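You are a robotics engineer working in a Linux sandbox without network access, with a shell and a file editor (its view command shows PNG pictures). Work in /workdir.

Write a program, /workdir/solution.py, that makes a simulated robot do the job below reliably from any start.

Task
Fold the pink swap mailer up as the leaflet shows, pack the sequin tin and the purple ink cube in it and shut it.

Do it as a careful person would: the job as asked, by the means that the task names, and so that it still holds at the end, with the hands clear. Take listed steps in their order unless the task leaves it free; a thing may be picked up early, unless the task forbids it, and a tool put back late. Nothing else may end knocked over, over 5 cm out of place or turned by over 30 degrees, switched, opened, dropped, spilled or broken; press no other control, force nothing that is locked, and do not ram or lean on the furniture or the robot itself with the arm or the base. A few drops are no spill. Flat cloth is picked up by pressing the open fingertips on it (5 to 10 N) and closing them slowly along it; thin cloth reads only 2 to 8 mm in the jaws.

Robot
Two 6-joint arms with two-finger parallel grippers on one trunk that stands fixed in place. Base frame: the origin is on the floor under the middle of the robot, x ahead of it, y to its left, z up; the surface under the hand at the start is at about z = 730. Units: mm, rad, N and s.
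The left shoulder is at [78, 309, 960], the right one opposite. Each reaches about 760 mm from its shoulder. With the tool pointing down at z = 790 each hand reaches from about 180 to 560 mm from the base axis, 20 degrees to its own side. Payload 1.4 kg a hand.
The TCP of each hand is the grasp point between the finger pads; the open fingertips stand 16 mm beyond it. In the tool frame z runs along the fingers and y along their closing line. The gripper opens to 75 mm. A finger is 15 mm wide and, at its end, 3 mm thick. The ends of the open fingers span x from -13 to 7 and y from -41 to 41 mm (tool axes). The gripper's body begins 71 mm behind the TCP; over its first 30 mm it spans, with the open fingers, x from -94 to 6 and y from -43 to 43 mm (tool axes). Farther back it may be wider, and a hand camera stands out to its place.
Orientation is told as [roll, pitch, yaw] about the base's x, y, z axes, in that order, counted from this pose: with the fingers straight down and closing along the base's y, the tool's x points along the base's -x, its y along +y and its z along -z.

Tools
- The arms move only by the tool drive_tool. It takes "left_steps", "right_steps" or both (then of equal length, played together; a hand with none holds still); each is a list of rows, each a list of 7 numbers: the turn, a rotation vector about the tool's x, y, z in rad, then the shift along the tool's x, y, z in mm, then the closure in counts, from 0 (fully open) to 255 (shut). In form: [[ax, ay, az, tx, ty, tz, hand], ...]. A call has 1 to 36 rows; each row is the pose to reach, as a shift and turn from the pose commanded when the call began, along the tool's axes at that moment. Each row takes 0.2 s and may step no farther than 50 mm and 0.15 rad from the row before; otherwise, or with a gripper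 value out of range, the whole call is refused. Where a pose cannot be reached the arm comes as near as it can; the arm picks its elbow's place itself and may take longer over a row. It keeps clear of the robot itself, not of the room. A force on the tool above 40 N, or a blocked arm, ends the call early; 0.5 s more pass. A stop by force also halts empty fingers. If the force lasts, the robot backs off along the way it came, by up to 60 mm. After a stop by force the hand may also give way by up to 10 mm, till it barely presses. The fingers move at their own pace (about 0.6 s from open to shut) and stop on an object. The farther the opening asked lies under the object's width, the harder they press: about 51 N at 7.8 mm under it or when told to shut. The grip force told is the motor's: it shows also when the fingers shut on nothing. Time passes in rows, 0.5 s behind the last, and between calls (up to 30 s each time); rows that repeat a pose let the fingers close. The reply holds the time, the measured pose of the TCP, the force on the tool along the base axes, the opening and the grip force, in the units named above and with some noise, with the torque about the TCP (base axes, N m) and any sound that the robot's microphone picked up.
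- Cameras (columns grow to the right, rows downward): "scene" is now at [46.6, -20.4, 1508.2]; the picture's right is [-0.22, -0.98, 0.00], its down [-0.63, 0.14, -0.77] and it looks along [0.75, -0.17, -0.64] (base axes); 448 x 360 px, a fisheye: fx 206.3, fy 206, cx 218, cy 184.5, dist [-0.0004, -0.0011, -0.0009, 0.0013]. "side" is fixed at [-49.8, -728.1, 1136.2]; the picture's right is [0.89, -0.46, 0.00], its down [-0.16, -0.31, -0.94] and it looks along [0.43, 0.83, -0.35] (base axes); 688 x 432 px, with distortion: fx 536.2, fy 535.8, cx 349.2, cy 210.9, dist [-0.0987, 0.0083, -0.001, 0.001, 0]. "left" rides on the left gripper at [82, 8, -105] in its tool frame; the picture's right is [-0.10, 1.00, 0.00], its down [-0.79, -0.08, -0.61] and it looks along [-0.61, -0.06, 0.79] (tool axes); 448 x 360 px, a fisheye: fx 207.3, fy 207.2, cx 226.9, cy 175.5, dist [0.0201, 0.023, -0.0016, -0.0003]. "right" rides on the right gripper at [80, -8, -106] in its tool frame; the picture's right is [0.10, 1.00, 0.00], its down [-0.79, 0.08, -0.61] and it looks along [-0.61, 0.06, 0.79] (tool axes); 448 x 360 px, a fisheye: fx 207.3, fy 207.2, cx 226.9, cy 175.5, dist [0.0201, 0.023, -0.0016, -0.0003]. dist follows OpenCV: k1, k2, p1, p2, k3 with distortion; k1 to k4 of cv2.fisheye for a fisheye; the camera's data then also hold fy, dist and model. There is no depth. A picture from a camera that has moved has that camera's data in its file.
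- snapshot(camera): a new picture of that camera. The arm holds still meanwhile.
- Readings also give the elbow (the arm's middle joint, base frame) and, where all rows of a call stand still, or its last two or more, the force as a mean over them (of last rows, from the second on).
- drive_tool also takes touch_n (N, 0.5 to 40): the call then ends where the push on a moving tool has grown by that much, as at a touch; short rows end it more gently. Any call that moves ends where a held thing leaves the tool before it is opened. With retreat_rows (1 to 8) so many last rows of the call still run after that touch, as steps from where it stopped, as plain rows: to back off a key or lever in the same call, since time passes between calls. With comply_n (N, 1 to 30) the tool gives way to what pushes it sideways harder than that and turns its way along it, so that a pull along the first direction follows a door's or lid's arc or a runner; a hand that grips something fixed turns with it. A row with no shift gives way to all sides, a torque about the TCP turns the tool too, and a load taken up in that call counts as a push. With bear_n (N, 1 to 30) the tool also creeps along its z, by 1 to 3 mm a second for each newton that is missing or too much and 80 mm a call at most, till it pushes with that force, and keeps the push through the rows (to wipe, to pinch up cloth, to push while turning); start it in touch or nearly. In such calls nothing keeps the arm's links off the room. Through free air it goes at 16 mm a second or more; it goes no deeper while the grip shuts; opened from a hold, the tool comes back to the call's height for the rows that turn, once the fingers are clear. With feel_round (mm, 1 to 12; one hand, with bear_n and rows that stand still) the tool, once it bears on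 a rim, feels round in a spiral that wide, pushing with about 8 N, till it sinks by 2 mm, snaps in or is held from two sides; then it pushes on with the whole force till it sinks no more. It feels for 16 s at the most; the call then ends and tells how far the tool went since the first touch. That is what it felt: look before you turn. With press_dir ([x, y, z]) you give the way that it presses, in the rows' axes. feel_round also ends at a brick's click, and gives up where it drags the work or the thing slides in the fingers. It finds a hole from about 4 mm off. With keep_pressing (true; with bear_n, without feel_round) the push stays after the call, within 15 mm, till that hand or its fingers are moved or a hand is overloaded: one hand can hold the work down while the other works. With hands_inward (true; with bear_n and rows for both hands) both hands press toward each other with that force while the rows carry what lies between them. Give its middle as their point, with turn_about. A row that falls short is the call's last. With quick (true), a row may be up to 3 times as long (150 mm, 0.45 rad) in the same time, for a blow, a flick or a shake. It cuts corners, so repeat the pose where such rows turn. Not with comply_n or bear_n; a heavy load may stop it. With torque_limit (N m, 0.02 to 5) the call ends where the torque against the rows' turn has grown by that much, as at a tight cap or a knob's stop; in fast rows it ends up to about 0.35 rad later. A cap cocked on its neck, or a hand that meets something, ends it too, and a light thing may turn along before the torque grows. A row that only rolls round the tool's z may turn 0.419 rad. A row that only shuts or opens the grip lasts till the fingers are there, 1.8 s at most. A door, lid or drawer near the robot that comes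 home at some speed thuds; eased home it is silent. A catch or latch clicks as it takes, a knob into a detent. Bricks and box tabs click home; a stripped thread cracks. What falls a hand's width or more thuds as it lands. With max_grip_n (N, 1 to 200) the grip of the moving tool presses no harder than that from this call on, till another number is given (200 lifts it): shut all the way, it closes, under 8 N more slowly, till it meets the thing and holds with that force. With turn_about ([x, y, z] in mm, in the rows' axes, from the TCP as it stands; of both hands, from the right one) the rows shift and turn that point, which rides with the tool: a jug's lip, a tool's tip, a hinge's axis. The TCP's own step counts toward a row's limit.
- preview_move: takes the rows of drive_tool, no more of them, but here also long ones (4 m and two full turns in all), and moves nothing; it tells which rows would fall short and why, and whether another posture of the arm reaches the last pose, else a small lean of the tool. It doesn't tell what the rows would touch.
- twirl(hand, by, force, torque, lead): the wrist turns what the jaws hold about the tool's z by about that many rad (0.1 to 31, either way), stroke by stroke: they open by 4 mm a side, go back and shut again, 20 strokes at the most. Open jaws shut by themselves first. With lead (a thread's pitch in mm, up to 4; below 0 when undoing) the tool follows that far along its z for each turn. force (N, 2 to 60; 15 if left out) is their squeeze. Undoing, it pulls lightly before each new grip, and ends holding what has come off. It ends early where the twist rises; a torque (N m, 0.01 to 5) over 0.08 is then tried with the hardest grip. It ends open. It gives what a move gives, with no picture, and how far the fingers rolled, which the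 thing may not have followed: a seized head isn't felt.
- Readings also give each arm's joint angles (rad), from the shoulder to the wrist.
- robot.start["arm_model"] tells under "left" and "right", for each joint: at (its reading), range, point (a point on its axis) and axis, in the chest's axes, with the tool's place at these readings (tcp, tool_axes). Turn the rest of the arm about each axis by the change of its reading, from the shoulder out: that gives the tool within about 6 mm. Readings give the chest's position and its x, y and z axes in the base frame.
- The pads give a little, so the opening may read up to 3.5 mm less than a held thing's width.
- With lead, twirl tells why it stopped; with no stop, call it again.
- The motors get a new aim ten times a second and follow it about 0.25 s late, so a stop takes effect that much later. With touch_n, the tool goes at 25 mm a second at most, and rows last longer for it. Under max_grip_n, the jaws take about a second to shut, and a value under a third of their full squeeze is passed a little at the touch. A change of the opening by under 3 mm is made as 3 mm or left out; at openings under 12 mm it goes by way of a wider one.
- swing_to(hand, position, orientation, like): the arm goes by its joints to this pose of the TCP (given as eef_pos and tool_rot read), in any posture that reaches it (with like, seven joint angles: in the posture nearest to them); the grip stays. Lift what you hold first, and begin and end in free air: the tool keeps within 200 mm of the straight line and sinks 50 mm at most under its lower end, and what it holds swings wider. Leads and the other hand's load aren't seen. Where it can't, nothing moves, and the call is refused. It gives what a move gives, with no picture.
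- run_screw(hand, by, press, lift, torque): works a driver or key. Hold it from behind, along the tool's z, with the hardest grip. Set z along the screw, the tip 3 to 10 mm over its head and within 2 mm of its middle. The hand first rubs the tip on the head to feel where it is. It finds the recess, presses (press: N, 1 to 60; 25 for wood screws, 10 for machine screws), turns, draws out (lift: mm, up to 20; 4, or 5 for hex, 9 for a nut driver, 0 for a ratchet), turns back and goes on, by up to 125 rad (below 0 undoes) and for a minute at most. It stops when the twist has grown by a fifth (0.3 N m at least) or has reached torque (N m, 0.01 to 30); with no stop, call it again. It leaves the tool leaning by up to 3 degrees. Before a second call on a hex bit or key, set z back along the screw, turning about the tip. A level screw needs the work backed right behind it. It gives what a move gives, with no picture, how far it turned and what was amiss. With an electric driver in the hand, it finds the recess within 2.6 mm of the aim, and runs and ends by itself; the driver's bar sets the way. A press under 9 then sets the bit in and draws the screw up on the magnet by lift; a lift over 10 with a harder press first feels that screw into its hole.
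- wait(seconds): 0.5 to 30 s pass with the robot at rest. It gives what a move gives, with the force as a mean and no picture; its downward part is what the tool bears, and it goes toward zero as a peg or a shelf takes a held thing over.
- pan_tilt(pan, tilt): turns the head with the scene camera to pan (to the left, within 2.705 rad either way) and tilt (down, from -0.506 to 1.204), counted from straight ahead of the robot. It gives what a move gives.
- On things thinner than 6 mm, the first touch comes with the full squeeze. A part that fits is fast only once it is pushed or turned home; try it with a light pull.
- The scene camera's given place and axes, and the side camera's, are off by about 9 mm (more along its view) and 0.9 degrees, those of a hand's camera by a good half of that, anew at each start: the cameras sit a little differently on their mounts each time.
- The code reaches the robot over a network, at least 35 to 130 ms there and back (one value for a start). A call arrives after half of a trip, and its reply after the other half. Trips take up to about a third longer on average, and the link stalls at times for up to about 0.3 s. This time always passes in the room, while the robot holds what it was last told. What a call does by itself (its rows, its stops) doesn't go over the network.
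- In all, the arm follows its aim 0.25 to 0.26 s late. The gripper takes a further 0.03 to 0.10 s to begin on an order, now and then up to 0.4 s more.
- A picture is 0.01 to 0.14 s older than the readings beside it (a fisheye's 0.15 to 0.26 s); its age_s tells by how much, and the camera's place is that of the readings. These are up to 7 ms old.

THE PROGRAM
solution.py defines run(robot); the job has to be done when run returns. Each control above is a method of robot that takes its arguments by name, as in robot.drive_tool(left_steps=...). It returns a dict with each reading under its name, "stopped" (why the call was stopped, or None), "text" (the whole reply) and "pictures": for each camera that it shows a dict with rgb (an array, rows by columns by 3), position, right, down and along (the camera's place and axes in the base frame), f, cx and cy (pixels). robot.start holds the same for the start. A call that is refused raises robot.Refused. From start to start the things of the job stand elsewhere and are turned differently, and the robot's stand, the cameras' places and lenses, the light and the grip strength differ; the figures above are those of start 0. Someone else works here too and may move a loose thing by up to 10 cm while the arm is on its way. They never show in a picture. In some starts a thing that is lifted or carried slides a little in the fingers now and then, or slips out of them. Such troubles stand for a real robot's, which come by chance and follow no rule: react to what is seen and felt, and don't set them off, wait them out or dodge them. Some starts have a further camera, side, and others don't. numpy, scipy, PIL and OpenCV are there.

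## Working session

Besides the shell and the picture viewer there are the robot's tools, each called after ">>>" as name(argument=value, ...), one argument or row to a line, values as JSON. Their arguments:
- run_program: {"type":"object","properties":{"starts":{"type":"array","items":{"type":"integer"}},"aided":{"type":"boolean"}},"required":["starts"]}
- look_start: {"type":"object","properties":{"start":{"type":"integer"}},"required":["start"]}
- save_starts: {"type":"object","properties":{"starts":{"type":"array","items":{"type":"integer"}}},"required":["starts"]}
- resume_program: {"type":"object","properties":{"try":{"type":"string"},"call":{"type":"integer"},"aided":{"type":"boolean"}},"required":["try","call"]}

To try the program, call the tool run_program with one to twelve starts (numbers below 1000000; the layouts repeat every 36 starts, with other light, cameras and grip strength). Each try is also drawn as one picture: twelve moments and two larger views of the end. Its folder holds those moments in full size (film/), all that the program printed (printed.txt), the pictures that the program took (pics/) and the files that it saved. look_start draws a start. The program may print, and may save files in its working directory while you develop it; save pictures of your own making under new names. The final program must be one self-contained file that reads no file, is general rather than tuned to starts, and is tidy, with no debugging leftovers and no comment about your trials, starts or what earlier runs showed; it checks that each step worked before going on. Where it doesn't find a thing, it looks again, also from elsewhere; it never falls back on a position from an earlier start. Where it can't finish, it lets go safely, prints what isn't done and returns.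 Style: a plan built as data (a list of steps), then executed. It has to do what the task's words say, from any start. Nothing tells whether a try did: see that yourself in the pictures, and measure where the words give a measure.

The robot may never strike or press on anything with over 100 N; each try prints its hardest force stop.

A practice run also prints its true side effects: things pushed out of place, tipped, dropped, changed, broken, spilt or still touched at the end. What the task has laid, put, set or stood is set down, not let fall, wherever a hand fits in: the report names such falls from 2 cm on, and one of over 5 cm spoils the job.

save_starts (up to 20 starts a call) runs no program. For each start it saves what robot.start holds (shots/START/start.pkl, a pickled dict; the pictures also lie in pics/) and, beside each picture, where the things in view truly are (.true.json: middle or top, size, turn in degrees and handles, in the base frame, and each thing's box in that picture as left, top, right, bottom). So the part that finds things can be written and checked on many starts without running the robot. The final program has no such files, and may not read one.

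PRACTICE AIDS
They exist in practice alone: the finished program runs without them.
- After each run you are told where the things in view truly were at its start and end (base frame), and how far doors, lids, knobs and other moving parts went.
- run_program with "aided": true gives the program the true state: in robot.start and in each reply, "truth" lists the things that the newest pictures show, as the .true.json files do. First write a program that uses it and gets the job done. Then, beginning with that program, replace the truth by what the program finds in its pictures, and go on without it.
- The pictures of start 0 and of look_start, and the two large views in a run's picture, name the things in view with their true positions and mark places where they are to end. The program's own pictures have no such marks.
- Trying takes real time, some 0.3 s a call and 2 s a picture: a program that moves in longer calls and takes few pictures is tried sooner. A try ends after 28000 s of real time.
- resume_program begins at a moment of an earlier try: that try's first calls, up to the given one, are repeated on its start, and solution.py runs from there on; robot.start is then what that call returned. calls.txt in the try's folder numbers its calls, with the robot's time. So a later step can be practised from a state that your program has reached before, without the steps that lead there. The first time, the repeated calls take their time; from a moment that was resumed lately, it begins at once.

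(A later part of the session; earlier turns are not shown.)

>>> run_program(
  starts=[32,532,71,56,45,42,99,96,73,75,77,70],
  aided=true,
)

```text
start 32: the program ran to its end; ended at 963 s after 502 calls; force stops 0; side effects: none; picture: runs/093_start32/film.png
truly, at the start (base frame, mm): pink swap mailer middle [444.0, -66.0, 731.0], turned -74.0 degrees; sequin tin middle [469.0, -313.0, 739.0], turned 29.0 degrees; pink swap mailer inside top [448.0, -65.0, 732.0], turned -74.0 degrees; purple ink cube middle [486.0, 201.0, 739.0], turned 80.0 degrees; teal pennant middle [432.0, 485.0, 738.0], turned -90.0 degrees; pink pennant middle [432.0, 585.0, 738.0], turned -90.0 degrees; purple pennant middle [502.0, 460.0, 738.0], turned -90.0 degrees; yellow pennant middle [502.0, 535.0, 738.0], turned -90.0 degrees; beige release board middle [537.0, 532.0, 732.0], turned -90.0 degrees; letter r sticker middle [572.0, 485.0, 738.0], turned -90.0 degrees; letter c sticker middle [572.0, 585.0, 738.0], turned -90.0 degrees; letter t sticker middle [642.0, 460.0, 738.0], turned -90.0 degrees; letter u sticker middle [642.0, 535.0, 738.0], turned -90.0 degrees; layout page middle [532.0, 800.0, 731.0], turned -90.0 degrees; pink swap mailer right front ear middle [401.0, -183.0, 731.0], turned to -0.0 degrees (shut 90.0, open 0.0)
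truly, at the end (base frame, mm): pink swap mailer middle [426.0, 2.0, 731.0], turned -95.0 degrees; sequin tin middle [418.0, -21.0, 741.0], turned 31.0 degrees; pink swap mailer inside top [430.0, 2.0, 732.0], turned -95.0 degrees; purple ink cube middle [425.0, 27.0, 741.0], turned 84.0 degrees; teal pennant middle [432.0, 485.0, 738.0], turned -90.0 degrees; purple pennant middle [502.0, 460.0, 738.0], turned -90.0 degrees; pink pennant middle [432.0, 585.0, 738.0], turned -90.0 degrees; yellow pennant middle [502.0, 535.0, 738.0], turned -90.0 degrees; beige release board middle [537.0, 532.0, 732.0], turned -90.0 degrees; letter r sticker middle [572.0, 485.0, 738.0], turned -90.0 degrees; pink swap mailer left wall top middle [433.0, 81.0, 779.0], turned to 88.6 degrees (shut 90.0, open 0.0); pink swap mailer left front ear middle [403.0, 83.0, 754.0], turned to 89.4 degrees (shut 90.0, open 0.0); letter c sticker middle [572.0, 585.0, 738.0], turned -90.0 degrees; pink swap mailer right wall top middle [420.0, -76.0, 779.0], turned to 88.9 degrees (shut 90.0, open 0.0); pink swap mailer left outer wall middle [433.0, 83.0, 755.0], turned to 89.4 degrees (shut 90.0, open 0.0); pink swap mailer right front ear middle [390.0, -74.0, 754.0], turned to 89.4 degrees (shut 90.0, open 0.0)
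truly, parts that move: pink swap mailer right front ear turns from 90 (shut) to 0 (open) degrees: -0 at the start, -0.7 to 157 on the way, 89.4 at the end; pink swap mailer right inner wall turns from 90 (shut) to 0 (open) degrees: -0 at the start, -0 to 108.3 on the way, 90.2 at the end; pink swap mailer right wall top turns from 90 (shut) to 0 (open) degrees: -0 at the start, -0 to 102.7 on the way, 88.9 at the end; pink swap mailer right outer wall turns from 90 (shut) to 0 (open) degrees: -0 at the start, -0 to 90.4 on the way, 89.4 at the end; pink swap mailer front wall turns from 90 (shut) to 0 (open) degrees: 0 at the start, 0 to 91.6 on the way, 89.1 at the end; pink swap mailer left front ear turns from 90 (shut) to 0 (open) degrees: -0 at the start, -0 to 154.9 on the way, 89.4 at the end; pink swap mailer left outer wall turns from 90 (shut) to 0 (open) degrees: -0 at the start, -0.1 to 90.4 on the way, 89.4 at the end; pink swap mailer left wall top turns from 90 (shut) to 0 (open) degrees: -0 at the start, -0.4 to 102.2 on the way, 88.6 at the end

start 532: the program ran to its end; ended at 914 s after 496 calls; force stops 0; side effects: none; picture: runs/093_start532/film.png
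truly, at the start (base frame, mm): pink swap mailer middle [439.0, 38.0, 731.0], turned 100.0 degrees; sequin tin middle [486.0, -278.0, 739.0], turned -21.0 degrees; pink swap mailer inside top [435.0, 38.0, 732.0], turned 100.0 degrees; purple ink cube middle [502.0, 332.0, 739.0], turned 163.0 degrees; pink swap mailer left lid wing middle [306.0, -76.0, 731.0], turned to 0.0 degrees (shut 90.0, open 0.0); pink swap mailer right back ear middle [349.0, 124.0, 731.0], turned to 0.0 degrees (shut 90.0, open 0.0); pink swap mailer left back ear middle [384.0, -73.0, 731.0], turned to 0.0 degrees (shut 90.0, open 0.0); pink swap mailer right wall top middle [416.0, 168.0, 731.0], turned to -0.0 degrees (shut 90.0, open 0.0); pink swap mailer right inner wall middle [412.0, 193.0, 731.0], turned to -0.0 degrees (shut 90.0, open 0.0); pink swap mailer right outer wall middle [421.0, 142.0, 731.0], turned to -0.0 degrees (shut 90.0, open 0.0); pink swap mailer right lid wing middle [275.0, 101.0, 731.0], turned to 0.0 degrees (shut 90.0, open 0.0); pink swap mailer lid middle [292.0, 13.0, 731.0], turned to -0.0 degrees (shut 90.0, open 0.0); pink swap mailer back wall middle [365.0, 25.0, 731.0], turned to -0.0 degrees (shut 90.0, open 0.0); pink swap mailer left outer wall middle [457.0, -65.0, 731.0], turned to -0.0 degrees (shut 90.0, open 0.0); pink swap mailer left wall top middle [461.0, -91.0, 731.0], turned to -0.0 degrees (shut 90.0, open 0.0); pink swap mailer right front ear middle [494.0, 150.0, 731.0], turned to -0.0 degrees (shut 90.0, open 0.0)
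truly, at the end (base frame, mm): pink swap mailer middle [425.0, 8.0, 731.0], turned -95.0 degrees; sequin tin middle [417.0, -17.0, 741.0], turned -31.0 degrees; pink swap mailer inside top [429.0, 8.0, 732.0], turned -95.0 degrees; purple ink cube middle [425.0, 34.0, 741.0], turned 174.0 degrees; purple pennant middle [352.0, 560.0, 738.0], turned -90.0 degrees; teal pennant middle [282.0, 585.0, 738.0], turned -90.0 degrees; letter r sticker middle [422.0, 585.0, 738.0], turned -90.0 degrees; yellow pennant middle [352.0, 635.0, 738.0], turned -90.0 degrees; beige release board middle [387.0, 632.0, 732.0], turned -90.0 degrees; letter t sticker middle [492.0, 560.0, 738.0], turned -90.0 degrees; pink pennant middle [282.0, 685.0, 738.0], turned -90.0 degrees; letter u sticker middle [492.0, 635.0, 738.0], turned -90.0 degrees; letter c sticker middle [422.0, 685.0, 738.0], turned -90.0 degrees; pink swap mailer left front ear middle [403.0, 89.0, 754.0], turned to 89.4 degrees (shut 90.0, open 0.0); pink swap mailer left wall top middle [432.0, 87.0, 779.0], turned to 88.1 degrees (shut 90.0, open 0.0); pink swap mailer right wall top middle [418.0, -70.0, 779.0], turned to 89.1 degrees (shut 90.0, open 0.0)
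truly, parts that move: pink swap mailer left lid wing turns from 90 (shut) to 0 (open) degrees: 0 at the start, -0.1 to 164 on the way, 95.8 at the end; pink swap mailer right back ear turns from 90 (shut) to 0 (open) degrees: 0 at the start, -56.7 to 147.2 on the way, 89.4 at the end; pink swap mailer left back ear turns from 90 (shut) to 0 (open) degrees: 0 at the start, -60.4 to 149.6 on the way, 89.4 at the end; pink swap mailer right wall top turns from 90 (shut) to 0 (open) degrees: -0 at the start, -1.6 to 102.9 on the way, 89.1 at the end; pink swap mailer right inner wall turns from 90 (shut) to 0 (open) degrees: -0 at the start, -0.6 to 108.4 on the way, 90.1 at the end; pink swap mailer right outer wall turns from 90 (shut) to 0 (open) degrees: -0 at the start, -0 to 90.3 on the way, 89.4 at the end; pink swap mailer right lid wing turns from 90 (shut) to 0 (open) degrees: 0 at the start, 0 to 164.2 on the way, 95.9 at the end; pink swap mailer lid turns from 90 (shut) to 0 (open) degrees: -0 at the start, -32.8 to 90.9 on the way, 90.9 at the end

start 71: the program ran to its end; ended at 927 s after 490 calls; force stops 0; side effects: none; picture: runs/093_start71/film.png
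truly, at the start (base frame, mm): pink swap mailer middle [433.0, 102.0, 731.0], turned -23.0 degrees; sequin tin middle [421.0, -61.0, 739.0], turned 158.0 degrees; pink swap mailer inside top [434.0, 106.0, 732.0], turned -23.0 degrees; purple ink cube middle [417.0, 389.0, 739.0], turned -35.0 degrees; teal pennant middle [382.0, 635.0, 738.0], turned -90.0 degrees; pink pennant middle [382.0, 735.0, 738.0], turned -90.0 degrees; purple pennant middle [452.0, 610.0, 738.0], turned -90.0 degrees; yellow pennant middle [452.0, 685.0, 738.0], turned -90.0 degrees; beige release board middle [487.0, 682.0, 732.0], turned -90.0 degrees; letter r sticker middle [522.0, 635.0, 738.0], turned -90.0 degrees; letter t sticker middle [592.0, 610.0, 738.0], turned -90.0 degrees; pink swap mailer left lid wing middle [408.0, 276.0, 731.0], turned to 0.0 degrees (shut 90.0, open 0.0)
truly, at the end (base frame, mm): pink swap mailer middle [414.0, 10.0, 731.0], turned -94.0 degrees; sequin tin middle [402.0, -16.0, 741.0], turned 118.0 degrees; pink swap mailer inside top [418.0, 10.0, 732.0], turned -94.0 degrees; purple ink cube middle [409.0, 34.0, 741.0], turned -94.0 degrees; teal pennant middle [382.0, 635.0, 738.0], turned -90.0 degrees; purple pennant middle [452.0, 610.0, 738.0], turned -90.0 degrees; pink swap mailer left wall top middle [420.0, 89.0, 779.0], turned to 88.0 degrees (shut 90.0, open 0.0); pink swap mailer left front ear middle [390.0, 91.0, 754.0], turned to 89.4 degrees (shut 90.0, open 0.0); yellow pennant middle [452.0, 685.0, 738.0], turned -90.0 degrees; pink swap mailer left outer wall middle [420.0, 91.0, 755.0], turned to 89.4 degrees (shut 90.0, open 0.0); letter r sticker middle [522.0, 635.0, 738.0], turned -90.0 degrees; pink swap mailer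 right wall top middle [408.0, -68.0, 779.0], turned to 87.8 degrees (shut 90.0, open 0.0); pink swap mailer left inner wall middle [419.0, 86.0, 756.0], turned to 91.1 degrees (shut 90.0, open 0.0); pink swap mailer left lid wing middle [418.0, 81.0, 759.0], turned to 95.4 degrees (shut 90.0, open 0.0); pink swap mailer right front ear middle [378.0, -66.0, 754.0], turned to 89.4 degrees (shut 90.0, open 0.0); pink swap mailer right outer wall middle [408.0, -71.0, 755.0], turned to 89.4 degrees (shut 90.0, open 0.0)
truly, parts that move: pink swap mailer left lid wing turns from 90 (shut) to 0 (open) degrees: 0 at the start, 0 to 163.1 on the way, 95.4 at the end; pink swap mailer left back ear turns from 90 (shut) to 0 (open) degrees: 0 at the start, -66.3 to 147.2 on the way, 89.4 at the end; pink swap mailer tuck flap turns from 90 (shut) to 0 (open) degrees: -0 at the start, -9.3 to 119 on the way, 88.6 at the end; pink swap mailer left inner wall turns from 90 (shut) to 0 (open) degrees: -0 at the start, -0.2 to 106.7 on the way, 91.1 at the end; pink swap mailer lid turns from 90 (shut) to 0 (open) degrees: -0 at the start, -33.9 to 90.9 on the way, 90.9 at the end; pink swap mailer left wall top turns from 90 (shut) to 0 (open) degrees: -0 at the start, -0.3 to 102.2 on the way, 88 at the end; pink swap mailer left outer wall turns from 90 (shut) to 0 (open) degrees: -0 at the start, -0 to 90.5 on the way, 89.4 at the end; pink swap mailer back wall turns from 90 (shut) to 0 (open) degrees: -0 at the start, -0 to 159.2 on the way, 91.4 at the end

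start 56: the program ran to its end; ended at 922 s after 497 calls; force stops 0; side effects: none; picture: runs/093_start56/film.png
truly, at the start (base frame, mm): pink swap mailer middle [384.0, -64.0, 731.0], turned 5.0 degrees; sequin tin middle [437.0, -279.0, 739.0], turned -120.0 degrees; pink swap mailer inside top [384.0, -60.0, 732.0], turned 5.0 degrees; purple ink cube middle [452.0, 303.0, 739.0], turned 77.0 degrees; pink swap mailer tuck flap middle [367.0, 155.0, 731.0], turned to -0.0 degrees (shut 90.0, open 0.0); pink swap mailer lid middle [372.0, 84.0, 731.0], turned to -0.0 degrees (shut 90.0, open 0.0); pink swap mailer left front ear middle [290.0, -145.0, 731.0], turned to -0.0 degrees (shut 90.0, open 0.0); pink swap mailer front wall middle [390.0, -138.0, 731.0], turned to 0.0 degrees (shut 90.0, open 0.0); pink swap mailer left lid wing middle [282.0, 79.0, 731.0], turned to 0.0 degrees (shut 90.0, open 0.0); pink swap mailer right lid wing middle [462.0, 93.0, 731.0], turned to 0.0 degrees (shut 90.0, open 0.0); pink swap mailer back wall middle [378.0, 11.0, 731.0], turned to -0.0 degrees (shut 90.0, open 0.0); pink swap mailer left outer wall middle [279.0, -72.0, 731.0], turned to -0.0 degrees (shut 90.0, open 0.0); pink swap mailer left wall top middle [253.0, -74.0, 731.0], turned to -0.0 degrees (shut 90.0, open 0.0); pink swap mailer left inner wall middle [227.0, -76.0, 731.0], turned to -0.0 degrees (shut 90.0, open 0.0); pink swap mailer right front ear middle [490.0, -129.0, 731.0], turned to -0.0 degrees (shut 90.0, open 0.0); pink swap mailer left back ear middle [278.0, 1.0, 731.0], turned to 0.0 degrees (shut 90.0, open 0.0)
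truly, at the end (base frame, mm): pink swap mailer middle [445.0, 5.0, 731.0], turned -101.0 degrees; sequin tin middle [433.0, -21.0, 741.0], turned -131.0 degrees; pink swap mailer inside top [449.0, 4.0, 732.0], turned -101.0 degrees; purple ink cube middle [446.0, 28.0, 741.0], turned 78.0 degrees; purple pennant middle [352.0, 510.0, 738.0], turned -90.0 degrees; teal pennant middle [282.0, 535.0, 738.0], turned -90.0 degrees; letter r sticker middle [422.0, 535.0, 738.0], turned -90.0 degrees; yellow pennant middle [352.0, 585.0, 738.0], turned -90.0 degrees; beige release board middle [387.0, 582.0, 732.0], turned -90.0 degrees; letter t sticker middle [492.0, 510.0, 738.0], turned -90.0 degrees; pink pennant middle [282.0, 635.0, 738.0], turned -90.0 degrees; letter c sticker middle [422.0, 635.0, 738.0], turned -90.0 degrees; letter u sticker middle [492.0, 585.0, 738.0], turned -90.0 degrees; pink swap mailer left front ear middle [432.0, 88.0, 754.0], turned to 89.4 degrees (shut 90.0, open 0.0); pink swap mailer right wall top middle [430.0, -72.0, 779.0], turned to 88.8 degrees (shut 90.0, open 0.0); pink swap mailer left wall top middle [461.0, 82.0, 779.0], turned to 88.5 degrees (shut 90.0, open 0.0)
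truly, parts that move: pink swap mailer tuck flap turns from 90 (shut) to 0 (open) degrees: -0 at the start, -10.5 to 120.5 on the way, 88.5 at the end; pink swap mailer lid turns from 90 (shut) to 0 (open) degrees: -0 at the start, -35.7 to 91 on the way, 91 at the end; pink swap mailer left front ear turns from 90 (shut) to 0 (open) degrees: -0 at the start, -0 to 155.6 on the way, 89.4 at the end; pink swap mailer front wall turns from 90 (shut) to 0 (open) degrees: 0 at the start, 0 to 91.5 on the way, 89.1 at the end; pink swap mailer left lid wing turns from 90 (shut) to 0 (open) degrees: 0 at the start, 0 to 164.9 on the way, 96.3 at the end; pink swap mailer right lid wing turns from 90 (shut) to 0 (open) degrees: 0 at the start, 0 to 163.9 on the way, 95.8 at the end; pink swap mailer back wall turns from 90 (shut) to 0 (open) degrees: -0 at the start, -0.1 to 157.3 on the way, 91.4 at the end; pink swap mailer left outer wall turns from 90 (shut) to 0 (open) degrees: -0 at the start, -0 to 90.5 on the way, 89.4 at the end

start 45: the program ran to its end; ended at 968 s after 503 calls; force stops 0; side effects: none; picture: runs/093_start45/film.png
truly, at the start (base frame, mm): pink swap mailer middle [413.0, -225.0, 731.0], turned 50.0 degrees; sequin tin middle [302.0, -431.0, 739.0], turned 18.0 degrees; pink swap mailer inside top [410.0, -222.0, 732.0], turned 50.0 degrees; purple ink cube middle [421.0, 53.0, 739.0], turned 38.0 degrees; purple pennant middle [352.0, 410.0, 738.0], turned -90.0 degrees; letter r sticker middle [422.0, 435.0, 738.0], turned -90.0 degrees; letter t sticker middle [492.0, 410.0, 738.0], turned -90.0 degrees; beige release board middle [387.0, 482.0, 732.0], turned -90.0 degrees; yellow pennant middle [352.0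, 485.0, 738.0], turned -90.0 degrees; teal pennant middle [282.0, 435.0, 738.0], turned -90.0 degrees; pink swap mailer left inner wall middle [312.0, -345.0, 731.0], turned to -0.0 degrees (shut 90.0, open 0.0); letter u sticker middle [492.0, 485.0, 738.0], turned -90.0 degrees; pink swap mailer left wall top middle [329.0, -326.0, 731.0], turned to -0.0 degrees (shut 90.0, open 0.0); pink swap mailer left back ear middle [292.0, -255.0, 731.0], turned to 0.0 degrees (shut 90.0, open 0.0); pink swap mailer left outer wall middle [346.0, -305.0, 731.0], turned to -0.0 degrees (shut 90.0, open 0.0); letter c sticker middle [422.0, 535.0, 738.0], turned -90.0 degrees
truly, at the end (base frame, mm): pink swap mailer middle [423.0, 9.0, 731.0], turned -92.0 degrees; sequin tin middle [412.0, -17.0, 741.0], turned 73.0 degrees; pink swap mailer inside top [427.0, 8.0, 732.0], turned -92.0 degrees; purple ink cube middle [434.0, 32.0, 741.0], turned 91.0 degrees; teal pennant middle [282.0, 435.0, 738.0], turned -90.0 degrees; purple pennant middle [352.0, 410.0, 738.0], turned -90.0 degrees; yellow pennant middle [352.0, 485.0, 738.0], turned -90.0 degrees; letter r sticker middle [422.0, 435.0, 738.0], turned -90.0 degrees; beige release board middle [387.0, 482.0, 732.0], turned -90.0 degrees; pink pennant middle [282.0, 535.0, 738.0], turned -90.0 degrees; letter c sticker middle [422.0, 535.0, 738.0], turned -90.0 degrees; letter t sticker middle [492.0, 410.0, 738.0], turned -90.0 degrees; letter u sticker middle [492.0, 485.0, 738.0], turned -90.0 degrees; pink swap mailer left wall top middle [426.0, 87.0, 779.0], turned to 88.2 degrees (shut 90.0, open 0.0); pink swap mailer left front ear middle [396.0, 88.0, 754.0], turned to 89.4 degrees (shut 90.0, open 0.0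); pink swap mailer left outer wall middle [426.0, 90.0, 755.0], turned to 89.4 degrees (shut 90.0, open 0.0)
truly, parts that move: pink swap mailer left inner wall turns from 90 (shut) to 0 (open) degrees: -0 at the start, -0.1 to 108.2 on the way, 90.9 at the end; pink swap mailer left wall top turns from 90 (shut) to 0 (open) degrees: -0 at the start, -0.3 to 101.6 on the way, 88.2 at the end; pink swap mailer left back ear turns from 90 (shut) to 0 (open) degrees: 0 at the start, -41.7 to 146.4 on the way, 89.4 at the end; pink swap mailer left outer wall turns from 90 (shut) to 0 (open) degrees: -0 at the start, -0 to 90.4 on the way, 89.4 at the end; pink swap mailer left lid wing turns from 90 (shut) to 0 (open) degrees: 0 at the start, 0 to 166.9 on the way, 97.7 at the end; pink swap mailer left front ear turns from 90 (shut) to 0 (open) degrees: -0 at the start, -0 to 158.3 on the way, 89.4 at the end; pink swap mailer lid turns from 90 (shut) to 0 (open) degrees: -0 at the start, -37.6 to 91 on the way, 90.9 at the end; pink swap mailer back wall turns from 90 (shut) to 0 (open) degrees: -0 at the start, -0.1 to 152.9 on the way, 91.4 at the end

start 42: the program ran to its end; ended at 962 s after 507 calls; force stops 0; side effects: none; picture: runs/093_start42/film.png
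truly, at the start (base frame, mm): pink swap mailer middle [353.0, 10.0, 731.0], turned -96.0 degrees; sequin tin middle [315.0, -257.0, 739.0], turned -69.0 degrees; pink swap mailer inside top [356.0, 9.0, 732.0], turned -96.0 degrees; purple ink cube middle [566.0, 202.0, 739.0], turned -54.0 degrees; pink swap mailer right inner wall middle [337.0, -146.0, 731.0], turned to -0.0 degrees (shut 90.0, open 0.0); pink swap mailer right wall top middle [340.0, -121.0, 731.0], turned to -0.0 degrees (shut 90.0, open 0.0); pink swap mailer right outer wall middle [342.0, -95.0, 731.0], turned to -0.0 degrees (shut 90.0, open 0.0); pink swap mailer right back ear middle [416.0, -97.0, 731.0], turned to 0.0 degrees (shut 90.0, open 0.0); pink swap mailer right front ear middle [270.0, -83.0, 731.0], turned to -0.0 degrees (shut 90.0, open 0.0); pink swap mailer right lid wing middle [494.0, -95.0, 731.0], turned to 0.0 degrees (shut 90.0, open 0.0); teal pennant middle [332.0, 535.0, 738.0], turned -90.0 degrees; purple pennant middle [402.0, 510.0, 738.0], turned -90.0 degrees; pink swap mailer back wall middle [427.0, 2.0, 731.0], turned to -0.0 degrees (shut 90.0, open 0.0); pink swap mailer front wall middle [278.0, 17.0, 731.0], turned to 0.0 degrees (shut 90.0, open 0.0); yellow pennant middle [402.0, 585.0, 738.0], turned -90.0 degrees; pink pennant middle [332.0, 635.0, 738.0], turned -90.0 degrees
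truly, at the end (base frame, mm): pink swap mailer middle [426.0, 11.0, 731.0], turned -93.0 degrees; sequin tin middle [414.0, -16.0, 741.0], turned -110.0 degrees; pink swap mailer inside top [430.0, 11.0, 732.0], turned -93.0 degrees; purple ink cube middle [435.0, 33.0, 741.0], turned -4.0 degrees; teal pennant middle [332.0, 535.0, 738.0], turned -90.0 degrees; purple pennant middle [402.0, 510.0, 738.0], turned -90.0 degrees; yellow pennant middle [402.0, 585.0, 738.0], turned -90.0 degrees; letter r sticker middle [472.0, 535.0, 738.0], turned -90.0 degrees; beige release board middle [437.0, 582.0, 732.0], turned -90.0 degrees; pink pennant middle [332.0, 635.0, 738.0], turned -90.0 degrees; letter t sticker middle [542.0, 510.0, 738.0], turned -90.0 degrees; letter c sticker middle [472.0, 635.0, 738.0], turned -90.0 degrees; letter u sticker middle [542.0, 585.0, 738.0], turned -90.0 degrees; pink swap mailer left wall top middle [431.0, 90.0, 779.0], turned to 88.4 degrees (shut 90.0, open 0.0); pink swap mailer left front ear middle [401.0, 92.0, 754.0], turned to 89.4 degrees (shut 90.0, open 0.0); pink swap mailer left outer wall middle [431.0, 92.0, 755.0], turned to 89.4 degrees (shut 90.0, open 0.0)
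truly, parts that move: pink swap mailer right inner wall turns from 90 (shut) to 0 (open) degrees: -0 at the start, -0 to 102.7 on the way, 90.5 at the end; pink swap mailer right wall top turns from 90 (shut) to 0 (open) degrees: -0 at the start, -0 to 103.3 on the way, 88.6 at the end; pink swap mailer right outer wall turns from 90 (shut) to 0 (open) degrees: -0 at the start, -0 to 90.5 on the way, 89.4 at the end; pink swap mailer right back ear turns from 90 (shut) to 0 (open) degrees: 0 at the start, -52.2 to 146.6 on the way, 89.4 at the end; pink swap mailer right front ear turns from 90 (shut) to 0 (open) degrees: -0 at the start, -0.1 to 154.7 on the way, 89.4 at the end; pink swap mailer right lid wing turns from 90 (shut) to 0 (open) degrees: 0 at the start, 0 to 164.3 on the way, 96.1 at the end; pink swap mailer back wall turns from 90 (shut) to 0 (open) degrees: -0 at the start, -0.1 to 155.4 on the way, 91.4 at the end; pink swap mailer front wall turns from 90 (shut) to 0 (open) degrees: 0 at the start, 0 to 90.9 on the way, 89.1 at the end

start 99: the program ran to its end; ended at 993 s after 518 calls; force stops 0; side effects: none; picture: runs/093_start99/film.png
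truly, at the start (base frame, mm): pink swap mailer middle [518.0, -6.0, 731.0], turned 136.0 degrees; sequin tin middle [459.0, -359.0, 739.0], turned -91.0 degrees; pink swap mailer inside top [515.0, -9.0, 732.0], turned 136.0 degrees; purple ink cube middle [519.0, 186.0, 739.0], turned -39.0 degrees; teal pennant middle [482.0, 485.0, 738.0], turned -90.0 degrees; pink pennant middle [482.0, 585.0, 738.0], turned -90.0 degrees; purple pennant middle [552.0, 460.0, 738.0], turned -90.0 degrees; yellow pennant middle [552.0, 535.0, 738.0], turned -90.0 degrees; beige release board middle [587.0, 532.0, 732.0], turned -90.0 degrees; pink swap mailer tuck flap middle [364.0, -163.0, 731.0], turned to -0.0 degrees (shut 90.0, open 0.0); letter r sticker middle [622.0, 485.0, 738.0], turned -90.0 degrees; pink swap mailer left lid wing middle [476.0, -177.0, 731.0], turned to 0.0 degrees (shut 90.0, open 0.0)
truly, at the end (base frame, mm): pink swap mailer middle [429.0, 6.0, 731.0], turned -91.0 degrees; sequin tin middle [424.0, -26.0, 741.0], turned -84.0 degrees; pink swap mailer inside top [433.0, 6.0, 732.0], turned -91.0 degrees; purple ink cube middle [430.0, 28.0, 741.0], turned -2.0 degrees; teal pennant middle [482.0, 485.0, 738.0], turned -90.0 degrees; purple pennant middle [552.0, 460.0, 738.0], turned -90.0 degrees; pink pennant middle [482.0, 585.0, 738.0], turned -90.0 degrees; yellow pennant middle [552.0, 535.0, 738.0], turned -90.0 degrees; beige release board middle [587.0, 532.0, 732.0], turned -90.0 degrees; pink swap mailer left wall top middle [430.0, 85.0, 779.0], turned to 88.5 degrees (shut 90.0, open 0.0); pink swap mailer left front ear middle [401.0, 85.0, 754.0], turned to 89.4 degrees (shut 90.0, open 0.0); pink swap mailer left outer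 wall middle [430.0, 87.0, 755.0], turned to 89.4 degrees (shut 90.0, open 0.0); letter r sticker middle [622.0, 485.0, 738.0], turned -90.0 degrees; pink swap mailer right wall top middle [428.0, -73.0, 779.0], turned to 87.7 degrees (shut 90.0, open 0.0); pink swap mailer left inner wall middle [430.0, 82.0, 756.0], turned to 90.6 degrees (shut 90.0, open 0.0); pink swap mailer left lid wing middle [429.0, 77.0, 759.0], turned to 95.1 degrees (shut 90.0, open 0.0)
truly, parts that move: pink swap mailer tuck flap turns from 90 (shut) to 0 (open) degrees: -0 at the start, -11 to 124.4 on the way, 88.6 at the end; pink swap mailer left lid wing turns from 90 (shut) to 0 (open) degrees: 0 at the start, 0 to 162.6 on the way, 95.1 at the end; pink swap mailer lid turns from 90 (shut) to 0 (open) degrees: -0 at the start, -40.7 to 90.9 on the way, 90.9 at the end; pink swap mailer right lid wing turns from 90 (shut) to 0 (open) degrees: 0 at the start, 0 to 161.7 on the way, 94.5 at the end; pink swap mailer left back ear turns from 90 (shut) to 0 (open) degrees: 0 at the start, -60.7 to 147.2 on the way, 89.4 at the end; pink swap mailer back wall turns from 90 (shut) to 0 (open) degrees: -0 at the start, -0.1 to 157.6 on the way, 91.4 at the end; pink swap mailer right inner wall turns from 90 (shut) to 0 (open) degrees: 0 at the start, 0 to 107.8 on the way, 91.4 at the end; pink swap mailer right wall top turns from 90 (shut) to 0 (open) degrees: 0 at the start, 0 to 101.3 on the way, 87.7 at the end

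start 96: the program ran to its end; ended at 994 s after 521 calls; force stops 0; side effects: none; picture: runs/093_start96/film.png
truly, at the start (base frame, mm): pink swap mailer middle [556.0, -187.0, 731.0], turned 51.0 degrees; sequin tin middle [635.0, -370.0, 739.0], turned 170.0 degrees; pink swap mailer inside top [553.0, -185.0, 732.0], turned 51.0 degrees; purple ink cube middle [453.0, 155.0, 739.0], turned 139.0 degrees; pink swap mailer tuck flap middle [385.0, -50.0, 731.0], turned to -0.0 degrees (shut 90.0, open 0.0); pink swap mailer lid middle [440.0, -94.0, 731.0], turned to -0.0 degrees (shut 90.0, open 0.0); pink swap mailer left lid wing middle [382.0, -163.0, 731.0], turned to 0.0 degrees (shut 90.0, open 0.0); pink swap mailer right lid wing middle [495.0, -23.0, 731.0], turned to 0.0 degrees (shut 90.0, open 0.0); pink swap mailer left back ear middle [436.0, -220.0, 731.0], turned to 0.0 degrees (shut 90.0, open 0.0); pink swap mailer left inner wall middle [458.0, -310.0, 731.0], turned to -0.0 degrees (shut 90.0, open 0.0); pink swap mailer left wall top middle [474.0, -290.0, 731.0], turned to -0.0 degrees (shut 90.0, open 0.0); pink swap mailer left outer wall middle [491.0, -269.0, 731.0], turned to -0.0 degrees (shut 90.0, open 0.0); pink swap mailer back wall middle [498.0, -140.0, 731.0], turned to -0.0 degrees (shut 90.0, open 0.0); pink swap mailer right back ear middle [562.0, -63.0, 731.0], turned to 0.0 degrees (shut 90.0, open 0.0); pink swap mailer left front ear middle [551.0, -312.0, 731.0], turned to -0.0 degrees (shut 90.0, open 0.0); pink swap mailer right outer wall middle [622.0, -106.0, 731.0], turned to -0.0 degrees (shut 90.0, open 0.0)
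truly, at the end (base frame, mm): pink swap mailer middle [426.0, 7.0, 731.0], turned -91.0 degrees; sequin tin middle [413.0, -19.0, 741.0], turned -174.0 degrees; pink swap mailer inside top [430.0, 7.0, 732.0], turned -91.0 degrees; purple ink cube middle [421.0, 33.0, 741.0], turned 180.0 degrees; teal pennant middle [432.0, 435.0, 738.0], turned -90.0 degrees; pink pennant middle [432.0, 535.0, 738.0], turned -90.0 degrees; purple pennant middle [502.0, 410.0, 738.0], turned -90.0 degrees; yellow pennant middle [502.0, 485.0, 738.0], turned -90.0 degrees; beige release board middle [537.0, 482.0, 732.0], turned -90.0 degrees; letter r sticker middle [572.0, 435.0, 738.0], turned -90.0 degrees; letter c sticker middle [572.0, 535.0, 738.0], turned -90.0 degrees; pink swap mailer left wall top middle [427.0, 86.0, 779.0], turned to 89.0 degrees (shut 90.0, open 0.0); pink swap mailer left front ear middle [398.0, 86.0, 754.0], turned to 89.4 degrees (shut 90.0, open 0.0); pink swap mailer left outer wall middle [427.0, 88.0, 755.0], turned to 89.4 degrees (shut 90.0, open 0.0); pink swap mailer right wall top middle [425.0, -71.0, 779.0], turned to 89.6 degrees (shut 90.0, open 0.0); pink swap mailer left inner wall middle [427.0, 83.0, 756.0], turned to 90.1 degrees (shut 90.0, open 0.0)
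truly, parts that move: pink swap mailer tuck flap turns from 90 (shut) to 0 (open) degrees: -0 at the start, -9.7 to 123.9 on the way, 88.5 at the end; pink swap mailer lid turns from 90 (shut) to 0 (open) degrees: -0 at the start, -39.8 to 91 on the way, 90.9 at the end; pink swap mailer left lid wing turns from 90 (shut) to 0 (open) degrees: 0 at the start, 0 to 160.3 on the way, 93.7 at the end; pink swap mailer right lid wing turns from 90 (shut) to 0 (open) degrees: 0 at the start, 0 to 164.5 on the way, 96 at the end; pink swap mailer left back ear turns from 90 (shut) to 0 (open) degrees: 0 at the start, -62 to 147.4 on the way, 89.4 at the end; pink swap mailer left inner wall turns from 90 (shut) to 0 (open) degrees: -0 at the start, -0 to 105.4 on the way, 90.1 at the end; pink swap mailer left wall top turns from 90 (shut) to 0 (open) degrees: -0 at the start, -0.1 to 101.5 on the way, 89 at the end; pink swap mailer left outer wall turns from 90 (shut) to 0 (open) degrees: -0 at the start, -0 to 90 on the way, 89.4 at the end

start 73: the program ran to its end; ended at 953 s after 503 calls; force stops 0; side effects: none; picture: runs/093_start73/film.png
truly, at the start (base frame, mm): pink swap mailer middle [507.0, -92.0, 731.0], turned -25.0 degrees; sequin tin middle [376.0, -281.0, 739.0], turned -133.0 degrees; pink swap mailer inside top [509.0, -88.0, 732.0], turned -25.0 degrees; purple ink cube middle [418.0, 294.0, 739.0], turned -170.0 degrees; pink swap mailer left front ear middle [385.0, -116.0, 731.0], turned to -0.0 degrees (shut 90.0, open 0.0); pink swap mailer front wall middle [475.0, -160.0, 731.0], turned to 0.0 degrees (shut 90.0, open 0.0); pink swap mailer left outer wall middle [412.0, -47.0, 731.0], turned to -0.0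 degrees (shut 90.0, open 0.0); pink swap mailer left wall top middle [388.0, -36.0, 731.0], turned to -0.0 degrees (shut 90.0, open 0.0); pink swap mailer left inner wall middle [365.0, -25.0, 731.0], turned to -0.0 degrees (shut 90.0, open 0.0); pink swap mailer left back ear middle [447.0, 17.0, 731.0], turned to 0.0 degrees (shut 90.0, open 0.0); pink swap mailer right front ear middle [566.0, -201.0, 731.0], turned to -0.0 degrees (shut 90.0, open 0.0); pink swap mailer left lid wing middle [490.0, 83.0, 731.0], turned to 0.0 degrees (shut 90.0, open 0.0); pink swap mailer back wall middle [539.0, -24.0, 731.0], turned to -0.0 degrees (shut 90.0, open 0.0); pink swap mailer right outer wall middle [602.0, -137.0, 731.0], turned to -0.0 degrees (shut 90.0, open 0.0); pink swap mailer right wall top middle [626.0, -148.0, 731.0], turned to -0.0 degrees (shut 90.0, open 0.0); pink swap mailer right back ear middle [629.0, -68.0, 731.0], turned to 0.0 degrees (shut 90.0, open 0.0)
truly, at the end (base frame, mm): pink swap mailer middle [421.0, -1.0, 731.0], turned -95.0 degrees; sequin tin middle [411.0, -27.0, 741.0], turned -124.0 degrees; pink swap mailer inside top [425.0, -1.0, 732.0], turned -95.0 degrees; purple ink cube middle [418.0, 23.0, 741.0], turned 175.0 degrees; teal pennant middle [382.0, 535.0, 738.0], turned -90.0 degrees; purple pennant middle [452.0, 510.0, 738.0], turned -90.0 degrees; yellow pennant middle [452.0, 585.0, 738.0], turned -90.0 degrees; pink pennant middle [382.0, 635.0, 738.0], turned -90.0 degrees; letter r sticker middle [522.0, 535.0, 738.0], turned -90.0 degrees; beige release board middle [487.0, 582.0, 732.0], turned -90.0 degrees; letter t sticker middle [592.0, 510.0, 738.0], turned -90.0 degrees; pink swap mailer left wall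 top middle [428.0, 78.0, 779.0], turned to 88.8 degrees (shut 90.0, open 0.0); pink swap mailer left front ear middle [399.0, 80.0, 754.0], turned to 89.4 degrees (shut 90.0, open 0.0); letter c sticker middle [522.0, 635.0, 738.0], turned -90.0 degrees; pink swap mailer left outer wall middle [428.0, 80.0, 755.0], turned to 89.4 degrees (shut 90.0, open 0.0); pink swap mailer right wall top middle [415.0, -79.0, 779.0], turned to 88.5 degrees (shut 90.0, open 0.0)
truly, parts that move: pink swap mailer left front ear turns from 90 (shut) to 0 (open) degrees: -0 at the start, -0 to 154.1 on the way, 89.4 at the end; pink swap mailer front wall turns from 90 (shut) to 0 (open) degrees: 0 at the start, 0 to 91 on the way, 89.1 at the end; pink swap mailer left outer wall turns from 90 (shut) to 0 (open) degrees: -0 at the start, -0 to 90.5 on the way, 89.4 at the end; pink swap mailer left wall top turns from 90 (shut) to 0 (open) degrees: -0 at the start, -0.9 to 102.9 on the way, 88.8 at the end; pink swap mailer left inner wall turns from 90 (shut) to 0 (open) degrees: -0 at the start, -0.7 to 107.3 on the way, 90.3 at the end; pink swap mailer left back ear turns from 90 (shut) to 0 (open) degrees: 0 at the start, -63.3 to 147 on the way, 89.4 at the end; pink swap mailer right front ear turns from 90 (shut) to 0 (open) degrees: -0 at the start, -0 to 156.6 on the way, 89.4 at the end; pink swap mailer left lid wing turns from 90 (shut) to 0 (open) degrees: 0 at the start, 0 to 161.9 on the way, 94.7 at the end

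start 75: the program ran to its end; ended at 1010 s after 525 calls; force stops 0; side effects: none; picture: runs/093_start75/film.png
truly, at the start (base frame, mm): pink swap mailer middle [379.0, 140.0, 731.0], turned 154.0 degrees; sequin tin middle [322.0, -252.0, 739.0], turned 106.0 degrees; pink swap mailer inside top [377.0, 137.0, 732.0], turned 154.0 degrees; purple ink cube middle [318.0, 309.0, 739.0], turned -180.0 degrees; pink swap mailer tuck flap middle [284.0, -57.0, 731.0], turned to -0.0 degrees (shut 90.0, open 0.0); pink swap mailer lid middle [315.0, 6.0, 731.0], turned to -0.0 degrees (shut 90.0, open 0.0); pink swap mailer right lid wing middle [233.0, 44.0, 731.0], turned to 0.0 degrees (shut 90.0, open 0.0); pink swap mailer right front ear middle [321.0, 250.0, 731.0], turned to -0.0 degrees (shut 90.0, open 0.0); pink swap mailer left lid wing middle [395.0, -34.0, 731.0], turned to 0.0 degrees (shut 90.0, open 0.0); pink swap mailer back wall middle [347.0, 73.0, 731.0], turned to -0.0 degrees (shut 90.0, open 0.0); pink swap mailer right wall top middle [261.0, 197.0, 731.0], turned to -0.0 degrees (shut 90.0, open 0.0); pink swap mailer right outer wall middle [285.0, 186.0, 731.0], turned to -0.0 degrees (shut 90.0, open 0.0); pink swap mailer right back ear middle [257.0, 118.0, 731.0], turned to 0.0 degrees (shut 90.0, open 0.0); pink swap mailer right inner wall middle [238.0, 209.0, 731.0], turned to -0.0 degrees (shut 90.0, open 0.0); pink swap mailer front wall middle [412.0, 208.0, 731.0], turned to 0.0 degrees (shut 90.0, open 0.0); pink swap mailer left back ear middle [438.0, 31.0, 731.0], turned to 0.0 degrees (shut 90.0, open 0.0)
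truly, at the end (base frame, mm): pink swap mailer middle [423.0, 7.0, 731.0], turned -95.0 degrees; sequin tin middle [413.0, -18.0, 741.0], turned 162.0 degrees; pink swap mailer inside top [427.0, 7.0, 732.0], turned -95.0 degrees; purple ink cube middle [422.0, 33.0, 741.0], turned 175.0 degrees; teal pennant middle [332.0, 535.0, 738.0], turned -90.0 degrees; purple pennant middle [402.0, 510.0, 738.0], turned -90.0 degrees; yellow pennant middle [402.0, 585.0, 738.0], turned -90.0 degrees; letter r sticker middle [472.0, 535.0, 738.0], turned -90.0 degrees; beige release board middle [437.0, 582.0, 732.0], turned -90.0 degrees; pink pennant middle [332.0, 635.0, 738.0], turned -90.0 degrees; letter t sticker middle [542.0, 510.0, 738.0], turned -90.0 degrees; letter c sticker middle [472.0, 635.0, 738.0], turned -90.0 degrees; letter u sticker middle [542.0, 585.0, 738.0], turned -90.0 degrees; pink swap mailer left wall top middle [430.0, 86.0, 779.0], turned to 87.9 degrees (shut 90.0, open 0.0); pink swap mailer left front ear middle [400.0, 88.0, 754.0], turned to 89.4 degrees (shut 90.0, open 0.0); pink swap mailer left outer wall middle [430.0, 88.0, 755.0], turned to 89.4 degrees (shut 90.0, open 0.0)
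truly, parts that move: pink swap mailer tuck flap turns from 90 (shut) to 0 (open) degrees: -0 at the start, -10.4 to 122.6 on the way, 88.5 at the end; pink swap mailer lid turns from 90 (shut) to 0 (open) degrees: -0 at the start, -38.2 to 91 on the way, 90.9 at the end; pink swap mailer right lid wing turns from 90 (shut) to 0 (open) degrees: 0 at the start, -0.1 to 168.3 on the way, 98.6 at the end; pink swap mailer right front ear turns from 90 (shut) to 0 (open) degrees: -0 at the start, -0.1 to 153.1 on the way, 89.4 at the end; pink swap mailer left lid wing turns from 90 (shut) to 0 (open) degrees: 0 at the start, 0 to 164.5 on the way, 96.2 at the end; pink swap mailer back wall turns from 90 (shut) to 0 (open) degrees: -0 at the start, -0.1 to 158 on the way, 91.4 at the end; pink swap mailer right wall top turns from 90 (shut) to 0 (open) degrees: -0 at the start, -0 to 103.2 on the way, 88.6 at the end; pink swap mailer right outer wall turns from 90 (shut) to 0 (open) degrees: -0 at the start, -0 to 90.5 on the way, 89.4 at the end

start 77: the program ran to its end; ended at 952 s after 502 calls; force stops 0; side effects: none; picture: runs/093_start77/film.png
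truly, at the start (base frame, mm): pink swap mailer middle [443.0, -74.0, 731.0], turned 110.0 degrees; sequin tin middle [592.0, -319.0, 739.0], turned -104.0 degrees; pink swap mailer inside top [439.0, -76.0, 732.0], turned 110.0 degrees; purple ink cube middle [372.0, 326.0, 739.0], turned 123.0 degrees; pink swap mailer right back ear middle [339.0, -6.0, 731.0], turned to 0.0 degrees (shut 90.0, open 0.0); pink swap mailer right lid wing middle [270.0, -43.0, 731.0], turned to 0.0 degrees (shut 90.0, open 0.0); pink swap mailer right inner wall middle [388.0, 73.0, 731.0], turned to 0.0 degrees (shut 90.0, open 0.0); pink swap mailer right wall top middle [397.0, 49.0, 731.0], turned to 0.0 degrees (shut 90.0, open 0.0); pink swap mailer right outer wall middle [406.0, 24.0, 731.0], turned to -0.0 degrees (shut 90.0, open 0.0); pink swap mailer lid middle [304.0, -126.0, 731.0], turned to -0.0 degrees (shut 90.0, open 0.0); pink swap mailer back wall middle [373.0, -100.0, 731.0], turned to -0.0 degrees (shut 90.0, open 0.0); pink swap mailer right front ear middle [477.0, 46.0, 731.0], turned to -0.0 degrees (shut 90.0, open 0.0); pink swap mailer tuck flap middle [237.0, -151.0, 731.0], turned to -0.0 degrees (shut 90.0, open 0.0); pink swap mailer left lid wing middle [333.0, -211.0, 731.0], turned to 0.0 degrees (shut 90.0, open 0.0); pink swap mailer front wall middle [513.0, -48.0, 731.0], turned to 0.0 degrees (shut 90.0, open 0.0); pink swap mailer left back ear middle [409.0, -194.0, 731.0], turned to 0.0 degrees (shut 90.0, open 0.0)
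truly, at the end (base frame, mm): pink swap mailer middle [420.0, 4.0, 731.0], turned -92.0 degrees; sequin tin middle [409.0, -21.0, 741.0], turned -103.0 degrees; pink swap mailer inside top [424.0, 4.0, 732.0], turned -92.0 degrees; purple ink cube middle [417.0, 29.0, 741.0], turned 88.0 degrees; teal pennant middle [382.0, 535.0, 738.0], turned -90.0 degrees; purple pennant middle [452.0, 510.0, 738.0], turned -90.0 degrees; yellow pennant middle [452.0, 585.0, 738.0], turned -90.0 degrees; pink pennant middle [382.0, 635.0, 738.0], turned -90.0 degrees; letter r sticker middle [522.0, 535.0, 738.0], turned -90.0 degrees; beige release board middle [487.0, 582.0, 732.0], turned -90.0 degrees; letter t sticker middle [592.0, 510.0, 738.0], turned -90.0 degrees; pink swap mailer left wall top middle [422.0, 83.0, 779.0], turned to 89.7 degrees (shut 90.0, open 0.0); pink swap mailer left front ear middle [393.0, 84.0, 754.0], turned to 89.4 degrees (shut 90.0, open 0.0); letter c sticker middle [522.0, 635.0, 738.0], turned -90.0 degrees; pink swap mailer right wall top middle [418.0, -75.0, 779.0], turned to 88.7 degrees (shut 90.0, open 0.0); pink swap mailer left outer wall middle [423.0, 85.0, 755.0], turned to 89.4 degrees (shut 90.0, open 0.0)
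truly, parts that move: pink swap mailer right back ear turns from 90 (shut) to 0 (open) degrees: 0 at the start, -56.9 to 148.2 on the way, 89.4 at the end; pink swap mailer right lid wing turns from 90 (shut) to 0 (open) degrees: 0 at the start, 0 to 166.6 on the way, 97.5 at the end; pink swap mailer right inner wall turns from 90 (shut) to 0 (open) degrees: 0 at the start, 0 to 107.4 on the way, 90.4 at the end; pink swap mailer right wall top turns from 90 (shut) to 0 (open) degrees: 0 at the start, 0 to 103.4 on the way, 88.7 at the end; pink swap mailer right outer wall turns from 90 (shut) to 0 (open) degrees: -0 at the start, -0 to 90.5 on the way, 89.4 at the end; pink swap mailer lid turns from 90 (shut) to 0 (open) degrees: -0 at the start, -33.4 to 91 on the way, 91 at the end; pink swap mailer back wall turns from 90 (shut) to 0 (open) degrees: -0 at the start, -0.1 to 158.2 on the way, 91.4 at the end; pink swap mailer right front ear turns from 90 (shut) to 0 (open) degrees: -0 at the start, -0.4 to 155.1 on the way, 89.4 at the end

start 70: the program ran to its end; ended at 937 s after 502 calls; force stops 0; side effects: none; picture: runs/093_start70/film.png
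truly, at the start (base frame, mm): pink swap mailer middle [487.0, -36.0, 731.0], turned -65.0 degrees; sequin tin middle [611.0, -303.0, 739.0], turned 61.0 degrees; pink swap mailer inside top [491.0, -34.0, 732.0], turned -65.0 degrees; purple ink cube middle [337.0, 223.0, 739.0], turned 175.0 degrees; pink swap mailer left front ear middle [379.0, 25.0, 731.0], turned to -0.0 degrees (shut 90.0, open 0.0); pink swap mailer left inner wall middle [422.0, 107.0, 731.0], turned to -0.0 degrees (shut 90.0, open 0.0); pink swap mailer left wall top middle [432.0, 84.0, 731.0], turned to -0.0 degrees (shut 90.0, open 0.0); pink swap mailer left outer wall middle [443.0, 60.0, 731.0], turned to -0.0 degrees (shut 90.0, open 0.0); pink swap mailer front wall middle [419.0, -67.0, 731.0], turned to 0.0 degrees (shut 90.0, open 0.0); pink swap mailer left back ear middle [512.0, 86.0, 731.0], turned to 0.0 degrees (shut 90.0, open 0.0); pink swap mailer back wall middle [555.0, -4.0, 731.0], turned to -0.0 degrees (shut 90.0, open 0.0); pink swap mailer left lid wing middle [587.0, 109.0, 731.0], turned to 0.0 degrees (shut 90.0, open 0.0); pink swap mailer right front ear middle [463.0, -158.0, 731.0], turned to -0.0 degrees (shut 90.0, open 0.0); pink swap mailer right outer wall middle [531.0, -131.0, 731.0], turned to -0.0 degrees (shut 90.0, open 0.0); pink swap mailer lid middle [622.0, 27.0, 731.0], turned to -0.0 degrees (shut 90.0, open 0.0); pink swap mailer right wall top middle [542.0, -155.0, 731.0], turned to -0.0 degrees (shut 90.0, open 0.0)
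truly, at the end (base frame, mm): pink swap mailer middle [426.0, -1.0, 731.0], turned -96.0 degrees; sequin tin middle [416.0, -25.0, 741.0], turned 56.0 degrees; pink swap mailer inside top [430.0, -2.0, 732.0], turned -96.0 degrees; purple ink cube middle [420.0, 25.0, 741.0], turned -97.0 degrees; letter t sticker middle [200.0, 426.0, 738.0], turned -45.0 degrees; letter r sticker middle [132.0, 394.0, 738.0], turned -45.0 degrees; letter u sticker middle [146.0, 479.0, 738.0], turned -45.0 degrees; purple pennant middle [100.0, 327.0, 738.0], turned -45.0 degrees; beige release board middle [74.0, 402.0, 732.0], turned -45.0 degrees; letter c sticker middle [62.0, 465.0, 738.0], turned -45.0 degrees; yellow pennant middle [47.0, 380.0, 738.0], turned -45.0 degrees; teal pennant middle [33.0, 295.0, 738.0], turned -45.0 degrees; pink swap mailer left front ear middle [405.0, 80.0, 754.0], turned to 89.4 degrees (shut 90.0, open 0.0); pink swap mailer left wall top middle [434.0, 77.0, 779.0], turned to 88.2 degrees (shut 90.0, open 0.0); pink swap mailer right wall top middle [417.0, -80.0, 779.0], turned to 88.6 degrees (shut 90.0, open 0.0); pink swap mailer left outer wall middle [435.0, 79.0, 755.0], turned to 89.4 degrees (shut 90.0, open 0.0)
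truly, parts that move: pink swap mailer left front ear turns from 90 (shut) to 0 (open) degrees: -0 at the start, -0 to 153.4 on the way, 89.4 at the end; pink swap mailer left inner wall turns from 90 (shut) to 0 (open) degrees: -0 at the start, -0.2 to 102.9 on the way, 90.9 at the end; pink swap mailer left wall top turns from 90 (shut) to 0 (open) degrees: -0 at the start, -0.3 to 101.4 on the way, 88.2 at the end; pink swap mailer left outer wall turns from 90 (shut) to 0 (open) degrees: -0 at the start, -0 to 90 on the way, 89.4 at the end; pink swap mailer front wall turns from 90 (shut) to 0 (open) degrees: 0 at the start, 0 to 90.9 on the way, 89.1 at the end; pink swap mailer left back ear turns from 90 (shut) to 0 (open) degrees: 0 at the start, -46.4 to 145.6 on the way, 89.4 at the end; pink swap mailer back wall turns from 90 (shut) to 0 (open) degrees: -0 at the start, -0.1 to 154.1 on the way, 91.4 at the end; pink swap mailer left lid wing turns from 90 (shut) to 0 (open) degrees: 0 at the start, 0 to 161.2 on the way, 94.1 at the end
```

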